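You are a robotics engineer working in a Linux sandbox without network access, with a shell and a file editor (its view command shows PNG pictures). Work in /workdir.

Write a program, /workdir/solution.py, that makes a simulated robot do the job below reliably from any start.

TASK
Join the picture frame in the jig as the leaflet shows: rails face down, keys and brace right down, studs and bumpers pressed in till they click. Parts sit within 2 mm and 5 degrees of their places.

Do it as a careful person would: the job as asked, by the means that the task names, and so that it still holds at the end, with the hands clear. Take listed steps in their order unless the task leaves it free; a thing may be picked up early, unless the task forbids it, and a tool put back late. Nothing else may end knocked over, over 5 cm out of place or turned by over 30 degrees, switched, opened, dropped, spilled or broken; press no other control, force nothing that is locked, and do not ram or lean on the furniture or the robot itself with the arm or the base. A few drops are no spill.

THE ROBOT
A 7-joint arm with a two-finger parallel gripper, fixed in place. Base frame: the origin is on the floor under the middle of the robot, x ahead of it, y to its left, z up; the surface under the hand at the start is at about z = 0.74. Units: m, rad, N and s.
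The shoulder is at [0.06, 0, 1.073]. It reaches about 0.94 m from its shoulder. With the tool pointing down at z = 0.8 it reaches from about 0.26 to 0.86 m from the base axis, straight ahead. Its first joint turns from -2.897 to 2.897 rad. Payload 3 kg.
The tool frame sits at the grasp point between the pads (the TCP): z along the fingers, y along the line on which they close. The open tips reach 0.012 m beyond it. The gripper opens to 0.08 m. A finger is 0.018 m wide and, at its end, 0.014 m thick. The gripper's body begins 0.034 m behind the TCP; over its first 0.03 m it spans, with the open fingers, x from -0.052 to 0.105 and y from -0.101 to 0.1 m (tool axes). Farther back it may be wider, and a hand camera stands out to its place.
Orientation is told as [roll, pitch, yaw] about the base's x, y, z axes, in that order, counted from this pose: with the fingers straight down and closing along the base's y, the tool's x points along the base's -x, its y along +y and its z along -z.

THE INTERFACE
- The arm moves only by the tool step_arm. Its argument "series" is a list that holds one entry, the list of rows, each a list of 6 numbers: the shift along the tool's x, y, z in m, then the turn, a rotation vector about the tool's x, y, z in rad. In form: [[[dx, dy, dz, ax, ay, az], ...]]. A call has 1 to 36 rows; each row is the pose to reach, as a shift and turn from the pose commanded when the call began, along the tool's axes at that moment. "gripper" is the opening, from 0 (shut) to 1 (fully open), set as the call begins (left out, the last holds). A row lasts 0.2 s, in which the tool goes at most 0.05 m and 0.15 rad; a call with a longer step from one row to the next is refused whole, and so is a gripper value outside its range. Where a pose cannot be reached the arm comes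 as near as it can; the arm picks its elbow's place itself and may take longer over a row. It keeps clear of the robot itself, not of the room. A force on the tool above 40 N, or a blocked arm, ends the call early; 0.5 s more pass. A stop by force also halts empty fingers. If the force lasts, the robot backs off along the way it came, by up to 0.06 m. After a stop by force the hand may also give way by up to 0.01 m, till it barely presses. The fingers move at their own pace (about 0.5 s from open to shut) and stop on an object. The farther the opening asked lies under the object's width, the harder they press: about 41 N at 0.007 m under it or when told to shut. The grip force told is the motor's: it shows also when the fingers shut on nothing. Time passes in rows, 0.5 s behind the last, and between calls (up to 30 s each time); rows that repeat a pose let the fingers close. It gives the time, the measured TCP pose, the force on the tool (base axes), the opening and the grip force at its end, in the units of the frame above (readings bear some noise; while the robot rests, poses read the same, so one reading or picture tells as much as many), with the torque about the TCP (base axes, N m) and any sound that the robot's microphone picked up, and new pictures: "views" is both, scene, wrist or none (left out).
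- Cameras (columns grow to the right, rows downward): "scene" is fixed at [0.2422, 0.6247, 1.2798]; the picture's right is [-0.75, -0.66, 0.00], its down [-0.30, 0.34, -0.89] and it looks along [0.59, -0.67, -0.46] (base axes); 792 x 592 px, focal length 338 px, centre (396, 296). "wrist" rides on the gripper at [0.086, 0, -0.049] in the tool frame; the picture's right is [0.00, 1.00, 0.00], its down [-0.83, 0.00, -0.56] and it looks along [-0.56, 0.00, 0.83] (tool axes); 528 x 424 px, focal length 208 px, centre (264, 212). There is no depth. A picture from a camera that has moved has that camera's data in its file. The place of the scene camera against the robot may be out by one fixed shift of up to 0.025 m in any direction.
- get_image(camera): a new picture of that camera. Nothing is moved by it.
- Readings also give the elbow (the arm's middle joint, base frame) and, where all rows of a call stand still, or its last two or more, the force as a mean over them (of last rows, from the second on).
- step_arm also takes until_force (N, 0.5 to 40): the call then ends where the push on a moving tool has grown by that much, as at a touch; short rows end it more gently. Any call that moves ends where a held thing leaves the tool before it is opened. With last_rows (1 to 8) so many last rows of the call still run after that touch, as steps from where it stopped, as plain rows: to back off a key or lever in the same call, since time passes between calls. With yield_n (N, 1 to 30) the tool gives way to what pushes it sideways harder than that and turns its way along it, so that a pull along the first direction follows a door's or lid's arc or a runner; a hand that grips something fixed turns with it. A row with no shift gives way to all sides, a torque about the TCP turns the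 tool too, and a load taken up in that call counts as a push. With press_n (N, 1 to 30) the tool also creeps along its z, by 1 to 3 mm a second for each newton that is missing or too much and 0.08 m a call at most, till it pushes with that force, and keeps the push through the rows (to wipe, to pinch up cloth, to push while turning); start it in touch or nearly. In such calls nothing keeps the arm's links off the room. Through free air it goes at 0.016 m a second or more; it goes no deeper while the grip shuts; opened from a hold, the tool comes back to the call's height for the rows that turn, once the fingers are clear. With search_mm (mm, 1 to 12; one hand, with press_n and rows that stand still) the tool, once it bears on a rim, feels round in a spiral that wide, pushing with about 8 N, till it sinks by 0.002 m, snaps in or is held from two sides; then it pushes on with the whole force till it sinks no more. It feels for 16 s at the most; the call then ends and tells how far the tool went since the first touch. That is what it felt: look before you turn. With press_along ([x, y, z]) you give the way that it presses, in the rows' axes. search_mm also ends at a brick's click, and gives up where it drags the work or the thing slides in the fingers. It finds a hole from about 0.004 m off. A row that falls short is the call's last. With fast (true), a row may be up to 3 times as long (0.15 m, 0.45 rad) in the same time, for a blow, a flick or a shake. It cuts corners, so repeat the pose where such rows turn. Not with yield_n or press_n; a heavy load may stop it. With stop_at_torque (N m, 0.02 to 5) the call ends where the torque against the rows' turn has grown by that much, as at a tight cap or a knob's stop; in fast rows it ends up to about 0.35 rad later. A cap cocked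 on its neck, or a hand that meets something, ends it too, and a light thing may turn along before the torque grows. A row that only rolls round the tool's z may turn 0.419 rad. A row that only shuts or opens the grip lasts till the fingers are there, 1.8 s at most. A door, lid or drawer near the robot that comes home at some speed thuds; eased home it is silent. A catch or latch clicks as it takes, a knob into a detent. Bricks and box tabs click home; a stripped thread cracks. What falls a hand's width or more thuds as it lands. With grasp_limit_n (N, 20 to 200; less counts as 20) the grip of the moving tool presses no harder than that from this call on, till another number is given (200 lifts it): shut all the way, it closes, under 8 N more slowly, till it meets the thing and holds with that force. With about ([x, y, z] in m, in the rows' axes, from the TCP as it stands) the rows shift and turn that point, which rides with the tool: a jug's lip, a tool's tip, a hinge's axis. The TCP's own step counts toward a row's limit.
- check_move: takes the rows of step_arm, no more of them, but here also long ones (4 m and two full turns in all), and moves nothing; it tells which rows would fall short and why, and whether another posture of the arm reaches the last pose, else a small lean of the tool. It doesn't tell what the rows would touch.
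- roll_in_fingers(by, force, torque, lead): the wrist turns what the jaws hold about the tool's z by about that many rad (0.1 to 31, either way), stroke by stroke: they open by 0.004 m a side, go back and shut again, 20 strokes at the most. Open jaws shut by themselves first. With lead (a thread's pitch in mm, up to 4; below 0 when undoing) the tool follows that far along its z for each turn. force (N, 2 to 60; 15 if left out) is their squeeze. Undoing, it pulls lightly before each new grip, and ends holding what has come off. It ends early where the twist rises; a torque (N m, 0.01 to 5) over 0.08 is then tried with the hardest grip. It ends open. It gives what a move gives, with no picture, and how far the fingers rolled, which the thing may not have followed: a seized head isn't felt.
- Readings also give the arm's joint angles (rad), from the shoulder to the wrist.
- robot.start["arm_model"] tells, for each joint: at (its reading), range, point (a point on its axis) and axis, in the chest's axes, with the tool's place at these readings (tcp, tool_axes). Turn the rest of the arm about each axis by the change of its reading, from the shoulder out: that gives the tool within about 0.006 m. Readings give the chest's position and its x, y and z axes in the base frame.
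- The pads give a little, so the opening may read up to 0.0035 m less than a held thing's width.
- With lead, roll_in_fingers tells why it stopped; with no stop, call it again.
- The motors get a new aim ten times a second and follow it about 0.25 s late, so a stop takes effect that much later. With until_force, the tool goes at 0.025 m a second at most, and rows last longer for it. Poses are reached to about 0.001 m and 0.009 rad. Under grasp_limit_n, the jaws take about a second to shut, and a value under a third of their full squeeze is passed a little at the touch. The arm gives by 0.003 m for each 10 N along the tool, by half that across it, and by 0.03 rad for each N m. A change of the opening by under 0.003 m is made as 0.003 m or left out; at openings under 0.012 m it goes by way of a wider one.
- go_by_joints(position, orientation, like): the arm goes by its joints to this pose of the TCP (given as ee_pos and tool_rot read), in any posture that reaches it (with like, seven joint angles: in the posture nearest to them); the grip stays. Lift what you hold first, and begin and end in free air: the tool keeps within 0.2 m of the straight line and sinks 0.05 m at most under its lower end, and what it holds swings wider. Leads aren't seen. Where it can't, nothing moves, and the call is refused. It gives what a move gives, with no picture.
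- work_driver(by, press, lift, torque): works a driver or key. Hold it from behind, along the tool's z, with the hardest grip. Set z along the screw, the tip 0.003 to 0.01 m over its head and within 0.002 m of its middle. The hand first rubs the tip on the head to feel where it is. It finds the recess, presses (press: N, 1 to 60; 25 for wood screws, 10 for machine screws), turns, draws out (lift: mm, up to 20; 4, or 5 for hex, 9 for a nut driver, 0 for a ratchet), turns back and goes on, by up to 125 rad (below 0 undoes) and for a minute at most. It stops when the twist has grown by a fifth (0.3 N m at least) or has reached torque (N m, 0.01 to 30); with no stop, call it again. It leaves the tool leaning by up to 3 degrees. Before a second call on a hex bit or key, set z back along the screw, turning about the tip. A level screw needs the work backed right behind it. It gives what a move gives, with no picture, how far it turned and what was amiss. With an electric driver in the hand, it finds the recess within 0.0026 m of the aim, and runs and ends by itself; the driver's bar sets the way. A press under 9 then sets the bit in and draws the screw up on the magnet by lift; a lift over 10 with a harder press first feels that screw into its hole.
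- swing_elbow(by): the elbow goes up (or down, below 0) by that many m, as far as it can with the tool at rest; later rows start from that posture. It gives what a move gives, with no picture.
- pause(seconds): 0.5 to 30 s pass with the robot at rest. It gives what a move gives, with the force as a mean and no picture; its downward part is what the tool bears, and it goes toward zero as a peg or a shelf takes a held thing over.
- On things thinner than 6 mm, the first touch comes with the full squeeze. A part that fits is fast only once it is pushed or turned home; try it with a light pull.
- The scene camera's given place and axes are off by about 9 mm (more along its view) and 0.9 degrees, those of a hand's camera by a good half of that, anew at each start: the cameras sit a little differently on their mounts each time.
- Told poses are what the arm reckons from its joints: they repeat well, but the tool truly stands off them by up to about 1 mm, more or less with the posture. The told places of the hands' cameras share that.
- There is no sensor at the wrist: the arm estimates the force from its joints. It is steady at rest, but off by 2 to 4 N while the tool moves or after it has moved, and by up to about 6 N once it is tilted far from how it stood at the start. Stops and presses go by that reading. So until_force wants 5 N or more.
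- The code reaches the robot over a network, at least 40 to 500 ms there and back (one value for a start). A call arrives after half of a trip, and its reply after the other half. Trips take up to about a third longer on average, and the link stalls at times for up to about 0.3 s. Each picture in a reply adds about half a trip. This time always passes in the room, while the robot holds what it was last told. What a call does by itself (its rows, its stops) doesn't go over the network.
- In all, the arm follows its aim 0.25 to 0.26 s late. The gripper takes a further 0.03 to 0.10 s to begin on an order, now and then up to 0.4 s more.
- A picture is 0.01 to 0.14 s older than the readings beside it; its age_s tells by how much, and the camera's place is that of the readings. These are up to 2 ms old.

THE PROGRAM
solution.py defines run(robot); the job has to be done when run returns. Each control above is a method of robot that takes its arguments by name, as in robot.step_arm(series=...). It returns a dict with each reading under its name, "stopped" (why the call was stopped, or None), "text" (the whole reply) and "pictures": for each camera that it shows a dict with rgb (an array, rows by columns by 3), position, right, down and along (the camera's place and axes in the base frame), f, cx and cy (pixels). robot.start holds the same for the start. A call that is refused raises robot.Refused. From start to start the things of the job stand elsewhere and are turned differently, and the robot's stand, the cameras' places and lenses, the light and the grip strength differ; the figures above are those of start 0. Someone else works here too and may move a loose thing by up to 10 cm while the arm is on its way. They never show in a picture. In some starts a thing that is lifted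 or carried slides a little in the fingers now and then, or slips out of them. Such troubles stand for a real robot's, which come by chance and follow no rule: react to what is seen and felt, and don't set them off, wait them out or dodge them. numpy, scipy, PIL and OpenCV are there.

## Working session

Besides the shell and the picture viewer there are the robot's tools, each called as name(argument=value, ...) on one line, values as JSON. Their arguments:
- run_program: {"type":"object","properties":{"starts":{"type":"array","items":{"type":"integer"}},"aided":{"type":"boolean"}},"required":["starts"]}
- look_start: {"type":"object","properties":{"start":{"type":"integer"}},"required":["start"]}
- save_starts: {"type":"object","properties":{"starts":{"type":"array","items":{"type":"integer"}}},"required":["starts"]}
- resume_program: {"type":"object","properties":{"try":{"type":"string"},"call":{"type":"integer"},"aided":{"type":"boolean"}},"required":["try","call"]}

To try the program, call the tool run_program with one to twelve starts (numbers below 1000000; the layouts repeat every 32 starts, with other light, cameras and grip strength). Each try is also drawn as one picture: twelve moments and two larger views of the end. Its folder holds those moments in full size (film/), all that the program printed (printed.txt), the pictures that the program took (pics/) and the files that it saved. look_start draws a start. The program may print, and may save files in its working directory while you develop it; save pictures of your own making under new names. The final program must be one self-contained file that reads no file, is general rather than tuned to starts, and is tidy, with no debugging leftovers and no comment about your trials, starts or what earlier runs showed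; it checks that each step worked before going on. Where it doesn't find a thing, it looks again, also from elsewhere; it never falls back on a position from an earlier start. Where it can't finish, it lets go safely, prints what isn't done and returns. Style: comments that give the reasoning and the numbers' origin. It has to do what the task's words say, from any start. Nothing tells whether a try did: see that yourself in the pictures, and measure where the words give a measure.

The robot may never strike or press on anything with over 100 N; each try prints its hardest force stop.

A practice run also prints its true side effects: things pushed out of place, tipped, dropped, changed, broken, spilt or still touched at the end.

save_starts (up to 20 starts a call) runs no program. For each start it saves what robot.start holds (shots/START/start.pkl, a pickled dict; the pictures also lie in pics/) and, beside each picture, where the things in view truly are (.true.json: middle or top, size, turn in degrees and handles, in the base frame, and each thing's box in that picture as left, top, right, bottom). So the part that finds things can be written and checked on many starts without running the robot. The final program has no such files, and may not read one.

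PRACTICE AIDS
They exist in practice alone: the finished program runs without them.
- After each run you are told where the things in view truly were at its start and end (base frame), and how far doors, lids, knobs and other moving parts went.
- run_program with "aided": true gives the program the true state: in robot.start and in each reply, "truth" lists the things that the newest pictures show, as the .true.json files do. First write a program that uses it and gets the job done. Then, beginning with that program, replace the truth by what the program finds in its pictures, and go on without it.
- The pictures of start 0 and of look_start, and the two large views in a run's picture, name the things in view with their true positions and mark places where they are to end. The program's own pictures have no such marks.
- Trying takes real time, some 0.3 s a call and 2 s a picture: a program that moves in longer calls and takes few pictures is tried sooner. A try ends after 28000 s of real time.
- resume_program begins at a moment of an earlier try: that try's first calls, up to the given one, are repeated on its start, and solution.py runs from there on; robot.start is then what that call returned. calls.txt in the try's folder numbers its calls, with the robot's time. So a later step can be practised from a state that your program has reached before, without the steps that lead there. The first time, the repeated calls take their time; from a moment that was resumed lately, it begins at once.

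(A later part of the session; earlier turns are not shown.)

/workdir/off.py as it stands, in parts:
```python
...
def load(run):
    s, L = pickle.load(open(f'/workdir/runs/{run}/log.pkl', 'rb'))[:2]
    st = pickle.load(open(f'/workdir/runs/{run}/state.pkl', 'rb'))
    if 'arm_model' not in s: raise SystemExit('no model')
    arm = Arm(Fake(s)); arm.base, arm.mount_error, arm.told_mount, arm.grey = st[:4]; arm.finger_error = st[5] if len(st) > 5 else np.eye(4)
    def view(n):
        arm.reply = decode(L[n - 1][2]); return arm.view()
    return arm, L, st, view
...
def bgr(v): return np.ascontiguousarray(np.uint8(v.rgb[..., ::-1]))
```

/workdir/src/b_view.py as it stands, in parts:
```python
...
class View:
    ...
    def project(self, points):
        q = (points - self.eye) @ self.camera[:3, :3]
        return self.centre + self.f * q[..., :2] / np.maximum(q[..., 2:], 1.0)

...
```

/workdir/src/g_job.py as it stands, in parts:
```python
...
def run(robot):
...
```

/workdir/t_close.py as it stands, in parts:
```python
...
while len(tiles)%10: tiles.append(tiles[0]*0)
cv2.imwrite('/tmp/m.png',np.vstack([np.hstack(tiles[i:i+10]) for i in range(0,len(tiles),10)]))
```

```bash
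cd /workdir && python3 summ.py 013 | cut -c1-200 | awk '!(/held so|no room|no key|looked like/ && seen[$2 $3 $4]++>1)' | grep -v '^ *$'
```

```text
013_start0 f[ 0.08 -0.66 -0.38] 
   #23 bottom MISSED 0.74>0.76 x-0.1 z0.4 t-0 true x0.7 z1.8 0/0
   r0 
   #34 !the plain rail is not where it was
   #45 plain MISSED 0.74>0.83 x-0.0 z0.4 t-0 true x0.4 z1.7 0/0
   r0 r-0 
   #78 short UPD 0.60>0.77 x0.4 z0.3 t0 true x1.0 z1.1 0/0
   r0 
   #95 key UPD 0.49>0.72 x-0.0 z-0.7 t1 true x0.3 z0.1 0/0
   #95 !held so, the key can't be brought to its place
   lay 
   #107 !held so, the key can't be brought to its place
   lay ke1 
   #137 key UPD 0.60>0.86 x-0.0 z-0.7 t1 true x0.4 z0.0 0/0
   lay 
   lay ke0 ke5 (s-2  0.83 -1.94) 
   #202 key UPD 0.68>0.85 x-0.0 z-0.6 t1 true x0.2 z0.2 0/0
   ke-1 
   #222 brace UPD 0.73>0.90 x0.4 z0.1 t0 true x0.2 z1.7 0/0
   br6 (s-0 -0.13 -0.85) P30F [#239 off 2.8 sc 0.28] 
   #239 !the brace does not sit right
   #250 brace UPD 0.24>0.85 x0.8 z5.8 t-6 true x-0.3 z7.1 6/0
   br0 lay st0 P30T [#295 off 1.9 sc 0.56] lay 
   #315 stud UPD 0.50>0.67 x-0.4 z-0.7 t-0 true x-0.2 z0.4 90/90
   st3 (s-3 -1.68  1.56) P30T bu0 P30T 
   #359 bumper MISSED 0.35>0.43 x-0.0 z-1.2 t-0 true x-0.5 z-0.9 3/0
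   #360 bumper UPD 0.30>0.46 x-0.0 z-1.3 t-0 true x-0.4 z0.1 2/0
   bu0 P30T [#375 off 2.4 sc 0.92] end#376
013_start1 f[ 0.57 -1.16 -0.53] r-0 
   #41 plain MISSED 0.62>0.73 x-0.6 z0.0 t-0 true x-2.7 z1.1 0/0
   r-0 [#50 off 1.9 sc 0.80] 
   #60 short MISSED 0.48>0.51 x-0.3 z0.0 t0 true x2.0 z0.8 0/0
   r0 r14 
   #79 !the short rail caught on its way down
   lay r13 
   #94 !the short rail caught on its way down
   lay r1 
   #123 key UPD 0.33>0.76 x-0.0 z-1.0 t1 true x-1.5 z0.2 0/0
   lay 
   #135 key MISSED 0.79>0.82 x0.0 z-0.4 t1 true x-1.6 z0.6 0/0
   #136 key UPD 0.46>0.64 x0.0 z-0.5 t0 true x-0.2 z0.9 0/0
   ke0 
   #154 key UPD 0.68>0.90 x0.0 z-0.7 t1 true x-1.5 z0.8 0/0
   lay 
   #166 key UPD 0.59>0.91 x-0.0 z-0.7 t1 true x-1.5 z0.3 0/0
   lay 
   #178 key UPD 0.62>0.84 x-0.0 z-0.8 t1 true x-0.7 z0.3 1/0
   #179 key MISSED 0.74>0.77 x-0.0 z-0.1 t-2 true x-2.2 z1.2 1/1
   ke6 (s-1 0.55 0.39) 
   #198 key UPD 0.64>0.86 x-0.0 z-0.7 t1 true x19.4 z13.1 0/0
   lay 
   #210 key UPD 0.54>0.91 x0.0 z-0.9 t1 true x-1.1 z-0.0 0/0
   lay 
   lay ke0 [#248 off 1.3 sc 0.51] 
   #249 !the key is not where it was
   #258 key UPD 0.65>0.81 x0.0 z-0.7 t1 true x-1.0 z-0.3 2/0
   lay 
   #270 key UPD 0.61>0.87 x-0.0 z-0.8 t1 true x-0.7 z-0.4 0/0
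   lay 
   #283 key MISSED 0.67>0.67 x-0.0 z-0.4 t0 true x-1.5 z1.0 0/0
   ke6 (s-1 1.07 0.29) [#297 off 0.8 sc 0.24] 
   #297 !the key does not sit right
   #300 !the key is not where it was
   #303 !there is no room or reach for taking the key
   #303 !there is no room or reach for taking the key
   end#304
013_start2 f[-0.46 -0.8 0.35] r1 [#32 off 1.7 sc 0.78] 
   #34 !the plain rail is not where it was
   r0 r0 r0 ke-0 
   lay ke0 ke0 ke-0 
   #190 brace UPD 0.52>0.82 x0.0 z-0.1 t-0 true x0.0 z0.5 1/0
   br0 lay 
   #223 stud UPD 0.29>0.52 x0.5 z0.8 t0 true x-0.5 z0.2 90/90
   st-1 P30T 
   #244 stud MISSED 0.65>0.63 x0.0 z-0.2 t0 true x1.8 z-0.9 0/0
   st-0 P30T bu-0 P30T [#280 off 1.8 sc 0.93] bu1 P30T end#303
013_start4 f[-0.16 0.54 -0.93] 
   #23 bottom UPD 0.65>0.81 x0.2 z0.8 t-0 true x0.5 z1.0 0/0
   r-0 
   #39 plain UPD 0.55>0.84 x0.9 z0.4 t0 true x0.8 z0.8 0/0
   r2 
   #56 short UPD 0.56>0.79 x0.6 z0.2 t0 true x1.3 z0.9 0/0
   r-1 
   #73 short UPD 0.51>0.80 x0.7 z0.5 t0 true x1.3 z1.4 0/0
   #74 !the part slipped out of the fingers
   r-0 
   #101 key MISSED 0.57>0.68 x-0.0 z0.5 t2 true x1.4 z1.0 0/0
   lay 
   #113 key UPD 0.65>0.85 x0.0 z0.4 t2 true x1.5 z0.9 0/0
   ke1 
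   #135 key MISSED 0.76>0.77 x-0.0 z0.2 t0 true x1.9 z0.4 0/0
   ke6 (s-1 -0.06 -1.85) ke-0 [#170 off 0.9 sc 0.43] 
   #178 key UPD 0.53>0.70 x0.0 z0.6 t1 true x0.8 z1.5 0/0
   ke5 (s-3  0.2  -2.15) [#190 off 1.0 sc 0.32] 
   #190 !the key does not sit right
   end#193
013_start5 f[-0.16 -0.74 -0.24] 
   #22 bottom UPD 0.48>0.73 x0.0 z0.4 t0 true x-0.1 z1.5 0/0
   r2 r-0 r-0 r-0 
   #92 key UPD 0.54>0.71 x-0.0 z-0.5 t1 true x0.1 z0.1 0/0
   ke-0 ke0 
   #134 key UPD 0.51>0.69 x0.3 z1.0 t20 true x0.1 z0.2 0/0
   lay ke0 [#158 off 0.5 sc 0.36] 
   lay 
   lay ke-0 [#202 off 0.3 sc 0.24] 
   #202 !the key does not sit right
   #211 !what looked like a key is a stud
   #227 !no key is to be seen
   #243 !no key is to be seen
   #250 !what looked like a key is a stud
   end#315
013_start6 f[-0.44 0.79 -0.62] 
   #32 bottom UPD 0.64>0.81 x-0.8 z0.6 t-0 true x-1.2 z1.8 6/5
   r0 [#42 off 2.6 sc 0.72] 
   #42 !the bottom rail does not sit right
   #53 bottom UPD 0.61>0.80 x0.3 z0.4 t-0 true x1.2 z1.8 0/0
   r-0 
   #70 plain MISSED 0.64>0.77 x-0.1 z0.7 t-0 true x-0.2 z2.2 0/0
   r1 
   #88 short UPD 0.44>0.73 x-1.1 z0.2 t-0 true x-0.7 z1.6 0/0
   r-0 
   #106 short MISSED 0.73>0.87 x0.3 z0.4 t-0 true x1.6 z0.8 0/0
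   r-0 ke1 ke0 
   lay 
   #171 key UPD 0.58>0.84 x0.0 z0.6 t1 true x1.5 z1.3 0/0
   ke0 
   #193 key MISSED 0.64>0.66 x0.0 z0.0 t1 true x1.2 z1.4 1/0
   ke-1 
   #212 brace UPD 0.40>0.77 x-0.3 z-0.6 t-1 true x0.2 z1.4 1/0
   br1 lay 
   #249 stud UPD 0.08>0.53 x-0.7 z-1.2 t-0 true x-1.5 z-0.7 90/90
   st5 (s-3  2.83 -1.7 ) P30T [#268 off 1.8 sc 0.67] lay 
   #281 !the stud is not where it was
   #285 !the stud is not where it was
   st5 (s-3  2.66 -0.93) P30T 
   #318 bumper MISSED 0.50>0.50 x-0.0 z0.0 t0 true x1.6 z0.7 1/0
   bu0 P30T bu1 P30T [#357 off 1.8 sc 0.94] end#358
013_start13 f[0.05 0.43 0.12] r0 r0 
   #57 short UPD 0.50>0.74 x0.7 z0.6 t0 true x0.8 z1.5 0/0
   r0 r-0 ke0 
   #110 key UPD 0.42>0.66 x-0.0 z-0.6 t1 true x-0.4 z-0.3 0/0
   lay ke-0 ke0 ke-0 
   #179 brace UPD 0.63>0.86 x0.5 z0.4 t-0 true x-0.5 z0.8 0/0
   br-1 st-0 [#212 off 1.7 sc 0.69] st-0 [#232 off 2.2 sc 0.58] 
   #239 bumper MISSED 0.43>0.36 x0.0 z-0.4 t-0 true x-0.0 z-0.3 4/0
   #240 !the arm fell short
   lay 
   #241 !the arm fell short
   lay 
   #254 bumper MISSED 0.32>0.31 x-0.0 z-0.1 t-0 true x0.6 z-1.0 3/0
   bu1 
   #272 bumper UPD 0.11>0.41 x-0.0 z7.1 t-0 true x3.4 z2.5 55/0
   #273 bumper MISSED 0.41>0.42 x-0.0 z0.2 t-0 true x3.5 z-4.6 55/0
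   bu-0 P30F [#286 off 4.7 sc -0.05] 
   #286 !the bumper does not sit right
   #295 bumper MISSED 0.52>0.59 x0.1 z0.2 t0 true x-0.2 z-0.2 93/90
   lay 
   #307 bumper UPD 0.48>0.71 x-0.5 z-0.7 t-0 true x-1.4 z-1.5 93/90
   lay 
   #319 bumper MISSED 0.70>0.74 x-0.2 z-0.3 t-0 true x-1.0 z-0.7 93/90
   lay 
   #331 bumper MISSED 0.71>0.75 x-0.1 z-0.1 t-0 true x-1.1 z-0.4 93/90
   #332 bumper MISSED 0.41>0.53 x-0.0 z-0.5 t-0 true x-0.6 z-0.2 43/40
   bu1 end#346
013_start15 f[-0.07 0.29 0.33] 
   #22 bottom UPD 0.59>0.82 x0.2 z0.2 t-0 true x0.6 z0.1 0/0
   r-0 r-0 r-0 r-0 ke5 (s-2 -0.31  0.72) ke-0 ke0 ke-0 br0 st0 P30T lay st1 P30T bu-0 P30T bu-0 P30T [#286 off 1.8 sc 0.92] end#287
```

```bash
cd /workdir && cat > tile.py <<'EOF'
"""tile.py run:call[:x,y,z][:size] ... -> /tmp/m.png"""
from off import *
tiles = []; cache = {}
for a in sys.argv[1:]:
    p = a.split(':'); run = p[0]
    if run not in cache: cache[run] = load(run)
    arm, L, st, view = cache[run]; v = view(int(p[1]))
    size = int(p[3]) if len(p) > 3 else 110
    c = v.project(np.array(p[2].split(','), float)) if len(p) > 2 and p[2] not in ('', 'h') else np.array([264., 290.]) if len(p) > 2 and p[2] == 'h' else None
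    if c is None: im = cv2.resize(bgr(v), (400, 320), interpolation=cv2.INTER_AREA)
    else: im = cv2.resize(cv2.getRectSubPix(bgr(v), (size, size), tuple(c)), (320, 320), interpolation=cv2.INTER_CUBIC)
    cv2.putText(im, run[9:] + ':' + p[1], (3, 14), 0, 0.5, (255, 255, 0), 1); tiles.append(im)
rows = [np.hstack(tiles[i:i + 4]) for i in range(0, len(tiles), 4)]; W = max(r.shape[1] for r in rows)
cv2.imwrite('/tmp/m.png', np.vstack([np.pad(r, ((0, 0), (0, W - r.shape[1]), (0, 0))) for r in rows]))
EOF
grep -E "^#(3[3-4]) " runs/013_start0/notes.txt | grep -v " run "| cut -c1-200; grep -E "^#(34) " runs/013_start2/notes.txt | cut -c1-200;  grep -E "found pl" runs/013_start[02]/notes.txt | head -4 | cut -c1-150; grep -E "^#(27[6-9]|28[0-9]) " runs/013_start6/notes.txt | grep -vE " run |spot" | cut -c1-200;  grep -E "^#(23[4-9]|24[0-9]|25[0-4]) " runs/013_start13/notes.txt | cut -c1-200; python3 tile.py 013_start1:297:-99,69,33 013_start4:190:-99,69,33 013_start5:202:-99,69,33 013_start5:158:99,69,33 013_start0:34 013_start2:34 013_start6:281 013_start6:285
```

```text
#33   fit [('pla', np.float64(0.81), np.float64(1.0)) ('pla', np.float64(0.81), np.float64(1.0)) ('pla', np.float64(0.81), np.float64(1.0)) ('pla', np.float64(0.59), np.float64(1.0))]
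#33 relocate plain rail [-323.33   19.88   10.39] -> plain rail [-322.69   19.92   10.8 ] 90.04 up 1.000 0.81
#33 hold plain rail direct [-40.   0.   1.] yaw -26.98 tilt -0.10 open 41 cost 1.92
#34   fit [('pla', np.float64(0.02), np.float64(1.0)) ('pla', np.float64(0.02), np.float64(1.0)) ('pla', np.float64(0.02), np.float64(1.0)) ('pla', np.float64(0.02), np.float64(1.0))]
#34 relocate plain rail [-322.69   19.92   10.8 ] -> plain rail [-322.68   19.9    10.89] 90.03 up 1.000 0.02
#34 MISHAP the plain rail is not where it was
#34 checkpoint
#34   run 4 [-350.28   39.14   52.27] -> [-349.44   39.54   52.51] [0.50 0.10 0.60] 79.50 {}  []
#34   fit [('pla', np.float64(0.13), np.float64(1.0)) ('pla', np.float64(0.13), np.float64(1.0)) ('pla', np.float64(0.13), np.float64(1.0)) ('pla', np.float64(0.13), np.float64(1.0))]
#34 relocate plain rail [-350.3    19.13   10.79] -> plain rail [-350.31   19.12   10.79] 89.91 up 1.000 0.13
#34 MISHAP the plain rail is not where it was
#34 checkpoint
runs/013_start0/notes.txt:#15 found plain rail [-323.33   19.88   10.39] 90.02 up 1.00 0.76 True
runs/013_start0/notes.txt:#37 found plain rail [-406.46  -16.92   10.59] 90.63 up 1.00 0.75 True
runs/013_start2/notes.txt:#15 found plain rail [-350.86   19.29   10.35] 89.91 up 1.00 0.72 True
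runs/013_start2/notes.txt:#37 found plain rail [-311.76   67.92   10.96] 89.74 up 1.00 0.75 True
#280 hold stud direct [-6.02  0.    5.76] yaw 75.92 tilt 49.85 open 29.60 cost 1.39
#281   fit [('key', np.float64(0.24), np.float64(-0.0)) ('stu', np.float64(0.23), np.float64(-1.0)) ('key', np.float64(0.31), np.float64(-0.0)) ('key', np.float64(0.16), np.float64(0.0)) ('key', np.fl
#281 relocate stud [300.  -20.    7.8] -> key [297.24 -15.98  10.01] -93.87 up -0.000 0.31
#281 MISHAP the stud is not where it was
#281 checkpoint
#284   fit [('stu', np.float64(0.2), np.float64(-1.0)) ('stu', np.float64(0.14), np.float64(1.0)) ('stu', np.float64(0.11), np.float64(0.0)) ('stu', np.float64(0.13), np.float64(0.0)) ('stu', np.float
#284 found stud [297.76 -15.28  12.24] 180.00 up -1.00 0.20 True
#284 hold stud indirect [ 6.75 -0.   15.09] yaw 46.77 tilt -29.79 open 29.58 cost 2.28
#285   fit [('key', np.float64(0.42), np.float64(0.0)) ('key', np.float64(0.26), np.float64(1.0)) ('key', np.float64(0.3), np.float64(0.0)) ('key', np.float64(0.3), np.float64(-0.0)) ('key', np.float6
#285 relocate stud [297.76 -15.28  12.24] -> key [299.74 -14.54   9.99] 85.49 up 0.000 0.42
#285 MISHAP the stud is not where it was
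#285 checkpoint
#287   fit [('stu', np.float64(0.21), np.float64(-1.0)) ('stu', np.float64(0.23), np.float64(1.0)) ('stu', np.float64(0.24), np.float64(0.0)) ('stu', np.float64(0.17), np.float64(-0.0)) ('stu', np.flo
#287 found stud [300.68 -19.42   7.79] -50.25 up 0.00 0.24 True
#287 hold stud direct [-6.02  0.    5.77] yaw 74.44 tilt 49.85 open 29.60 cost 1.38
#288   fit [('key', np.float64(0.22), np.float64(-0.0)) ('stu', np.float64(0.01), np.float64(1.0)) ('key', np.float64(0.14), np.float64(0.0)) ('key', np.float64(0.3), np.float64(1.0)) ('stu', np.float
#288 relocate stud [300.68 -19.42   7.79] -> stud [300.84 -19.58   7.78] 129.86 up -0.000 0.56
#288 hold stud direct [-6.04  0.    5.78] yaw 74.69 tilt 49.85 open 29.60 cost 1.39
#289   fit [('key', np.float64(0.24), np.float64(-0.0)) ('stu', np.float64(0.6), np.float64(0.0)) ('stu', np.float64(0.61), np.float64(-0.0)) ('key', np.float64(0.03), np.float64(1.0)) ('key', np.floa
#289 relocate stud [300.84 -19.58   7.78] -> stud [300.82 -19.68   7.64] 139.35 up -0.000 0.61
#289 hold stud direct [-6.14  0.    5.86] yaw 75.67 tilt 49.85 open 29.60 cost 1.39
#234   run 5 [-110.19 -131.37   53.42] -> [-110.78 -131.56   52.7 ] [0.90 0.10 -0.80] 79.70 {}  []
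#234   fit [('bum', np.float64(0.8), np.float64(1.0)) ('bum', np.float64(0.27), np.float64(0.0)) ('bum', np.float64(0.23), np.float64(-0.0)) ('bum', np.float64(0.19), np.float64(0.0)) ('bum', np.float
#234 relocate bumper [-110.19 -131.37   10.12] -> bumper [-110.3  -131.45    9.59] 0.00 up 1.000 0.80
#234 hold bumper direct [ 0. -0.  3.] yaw -2.30 tilt 0.00 open 31.98 cost 0.85
#235   run 1 [-110.78 -131.56   52.7 ] -> [-110.68 -131.46   52.7 ] [0.90 0.10 -0.80] 32.00 {'gripper': 0.39974040126482074}  []
#236   run 2 [-110.29 -131.45   41.19] -> [-110.18 -131.54   41.2 ] [0.90 1.20 0.30] 32.00 {}  []
#237   run 8 [-110.29 -131.45   22.89] -> [-109.68 -131.     23.5 ] [1.20 1.30 0.20] 32.00 {'until_force': 8}  []
#238   run 4 [-109.68 -131.     23.5 ] -> [-109.98 -130.8    24.8 ] [1.10 3.20 3.10] 15.00 {'gripper': 0.0}  []
#238 grip 15.00 17.98 30.70 [-0.54 -0.47 -1.91  0.   -0.    0.  ]
#239   run 5 [-109.98 -130.8    36.8 ] -> [-109.98 -131.73   35.3 ] [0.70 0.40 -0.40] 14.70 {}  []
#239 in hand bumper kept 0.43 new 0.36 [ 0.    0.04 -0.38] [-0.01 -0.    0.  ] [TRUE [-0.   0.3 -0.3] tilt 4 vs 0]
#240   run 9 [-103.63   -2.51   65.78] -> [-104.03   -0.03   74.29] [-3.40 0.70 17.60] 14.40 {}  []
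#240 MISHAP the arm fell short 
#240 checkpoint
#240 lay down bumper True [-208.41  -11.58   18.62] 21.96 49.27
#241   run 12 [-208.41  -11.58   30.62] -> [-208.45  -13.26   21.66] [1.00 1.00 -0.90] 14.70 {}  []
#241 MISHAP the arm fell short 
#241 checkpoint
#241 lay down bumper True [-208.41  -11.58   18.62] 21.96 49.27
#242   run 2 [-208.41  -11.58   30.62] -> [-207.95  -11.28   30.86] [1.90 1.10 -1.00] 14.40 {}  []
#243   run 9 [-208.41  -11.58   18.32] -> [-208.55  -12.45   17.76] [0.80 1.00 -0.10] 14.40 {'until_force': 6}  []
#244   run 4 [-208.55  -12.45   17.76] -> [-208.65  -12.35   17.96] [0.80 1.00 -0.10] 28.50 {'gripper': 0.355}  []
#245   run 3 [-208.65  -12.35   42.96] -> [-208.55  -12.41   42.86] [1.20 0.40 -1.00] 28.50 {}  []
#246   run 1 [-208.55  -12.41   80.  ] -> [-208.64  -12.19   80.36] [1.20 0.30 0.00] 28.50 {}  []
#246 hold bumper direct [-0.  0.  3.] yaw 67.73 tilt 0.00 open 32.00 cost 0.93
#247   run 15 [-255.8   -73.62   63.1 ] -> [-255.11  -73.31   63.34] [0.90 -0.10 0.80] 80.00 {'gripper': 1.0}  []
#247   fit [('bum', np.float64(0.87), np.float64(1.0)) ('bum', np.float64(0.18), np.float64(0.0)) ('bum', np.float64(0.23), np.float64(0.0)) ('bum', np.float64(0.28), np.float64(0.0)) ('bum', np.float
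#247 relocate bumper [-175.24  -72.06   10.01] -> bumper [-175.3   -71.72   10.28] 0.00 up 1.000 0.87
#247 hold bumper direct [-0. -0.  3.] yaw 67.74 tilt 0.00 open 32.00 cost 0.93
#248   run 5 [-175.3   -71.72   53.58] -> [-176.1   -71.89   53.94] [0.80 0.40 0.40] 80.00 {}  []
#248   fit [('bum', np.float64(0.78), np.float64(1.0)) ('bum', np.float64(0.25), np.float64(0.0)) ('bum', np.float64(0.27), np.float64(0.0)) ('bum', np.float64(0.27), np.float64(0.0)) ('bum', np.float
#248 relocate bumper [-175.3   -71.72   10.28] -> bumper [-175.31  -71.85    9.94] 0.00 up 1.000 0.78
#248 hold bumper direct [-0. -0.  3.] yaw 67.73 tilt 0.00 open 32.00 cost 0.93
#249   run 1 [-176.1   -71.89   53.94] -> [-176.2   -71.99   53.94] [0.80 0.40 0.40] 32.00 {'gripper': 0.40005801527880225}  []
#250   run 2 [-175.31  -71.84   41.3 ] -> [-174.9   -71.76   40.84] [1.20 -0.10 -0.40] 32.00 {}  []
#251   run 8 [-175.31  -71.84   23.25] -> [-176.01  -71.92   23.64] [0.60 0.90 -1.60] 32.00 {'until_force': 8}  []
#252   run 4 [-176.01  -71.92   23.64] -> [-176.01  -72.02   23.64] [0.90 -0.20 -1.10] 15.00 {'gripper': 0.0}  []
#252 grip 15.00 18.00 31.20 [-0.7   0.17 -0.39 -0.   -0.    0.  ]
#253   run 5 [-176.01  -72.02   35.64] -> [-175.4   -71.85   35.14] [0.70 0.70 -1.10] 15.00 {}  []
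#253 in hand bumper kept 0.33 new 0.33 [-0.    0.01  0.14] [-0.01 -0.    0.  ] [TRUE [-0.2  0.2 -0.1] tilt 0 vs 0]
#254   run 14 [-103.63   -2.51   65.78] -> [-103.74   -1.73   71.39] [-1.30 0.80 12.30] 15.00 {}  []
#254   rail bottom rail [0.19 0.97] 1.41 0.98 54
#254   rail short rail [-1.71  0.03] -1.09 0.75 16
#254 in hand bumper kept 0.32 new 0.31 [-0.01  0.01 -0.12] [ 0. -0.  0.] [TRUE [ 0.6 -0.7 -1. ] tilt 3 vs 0]
#254   place [0.19 0.88]
```

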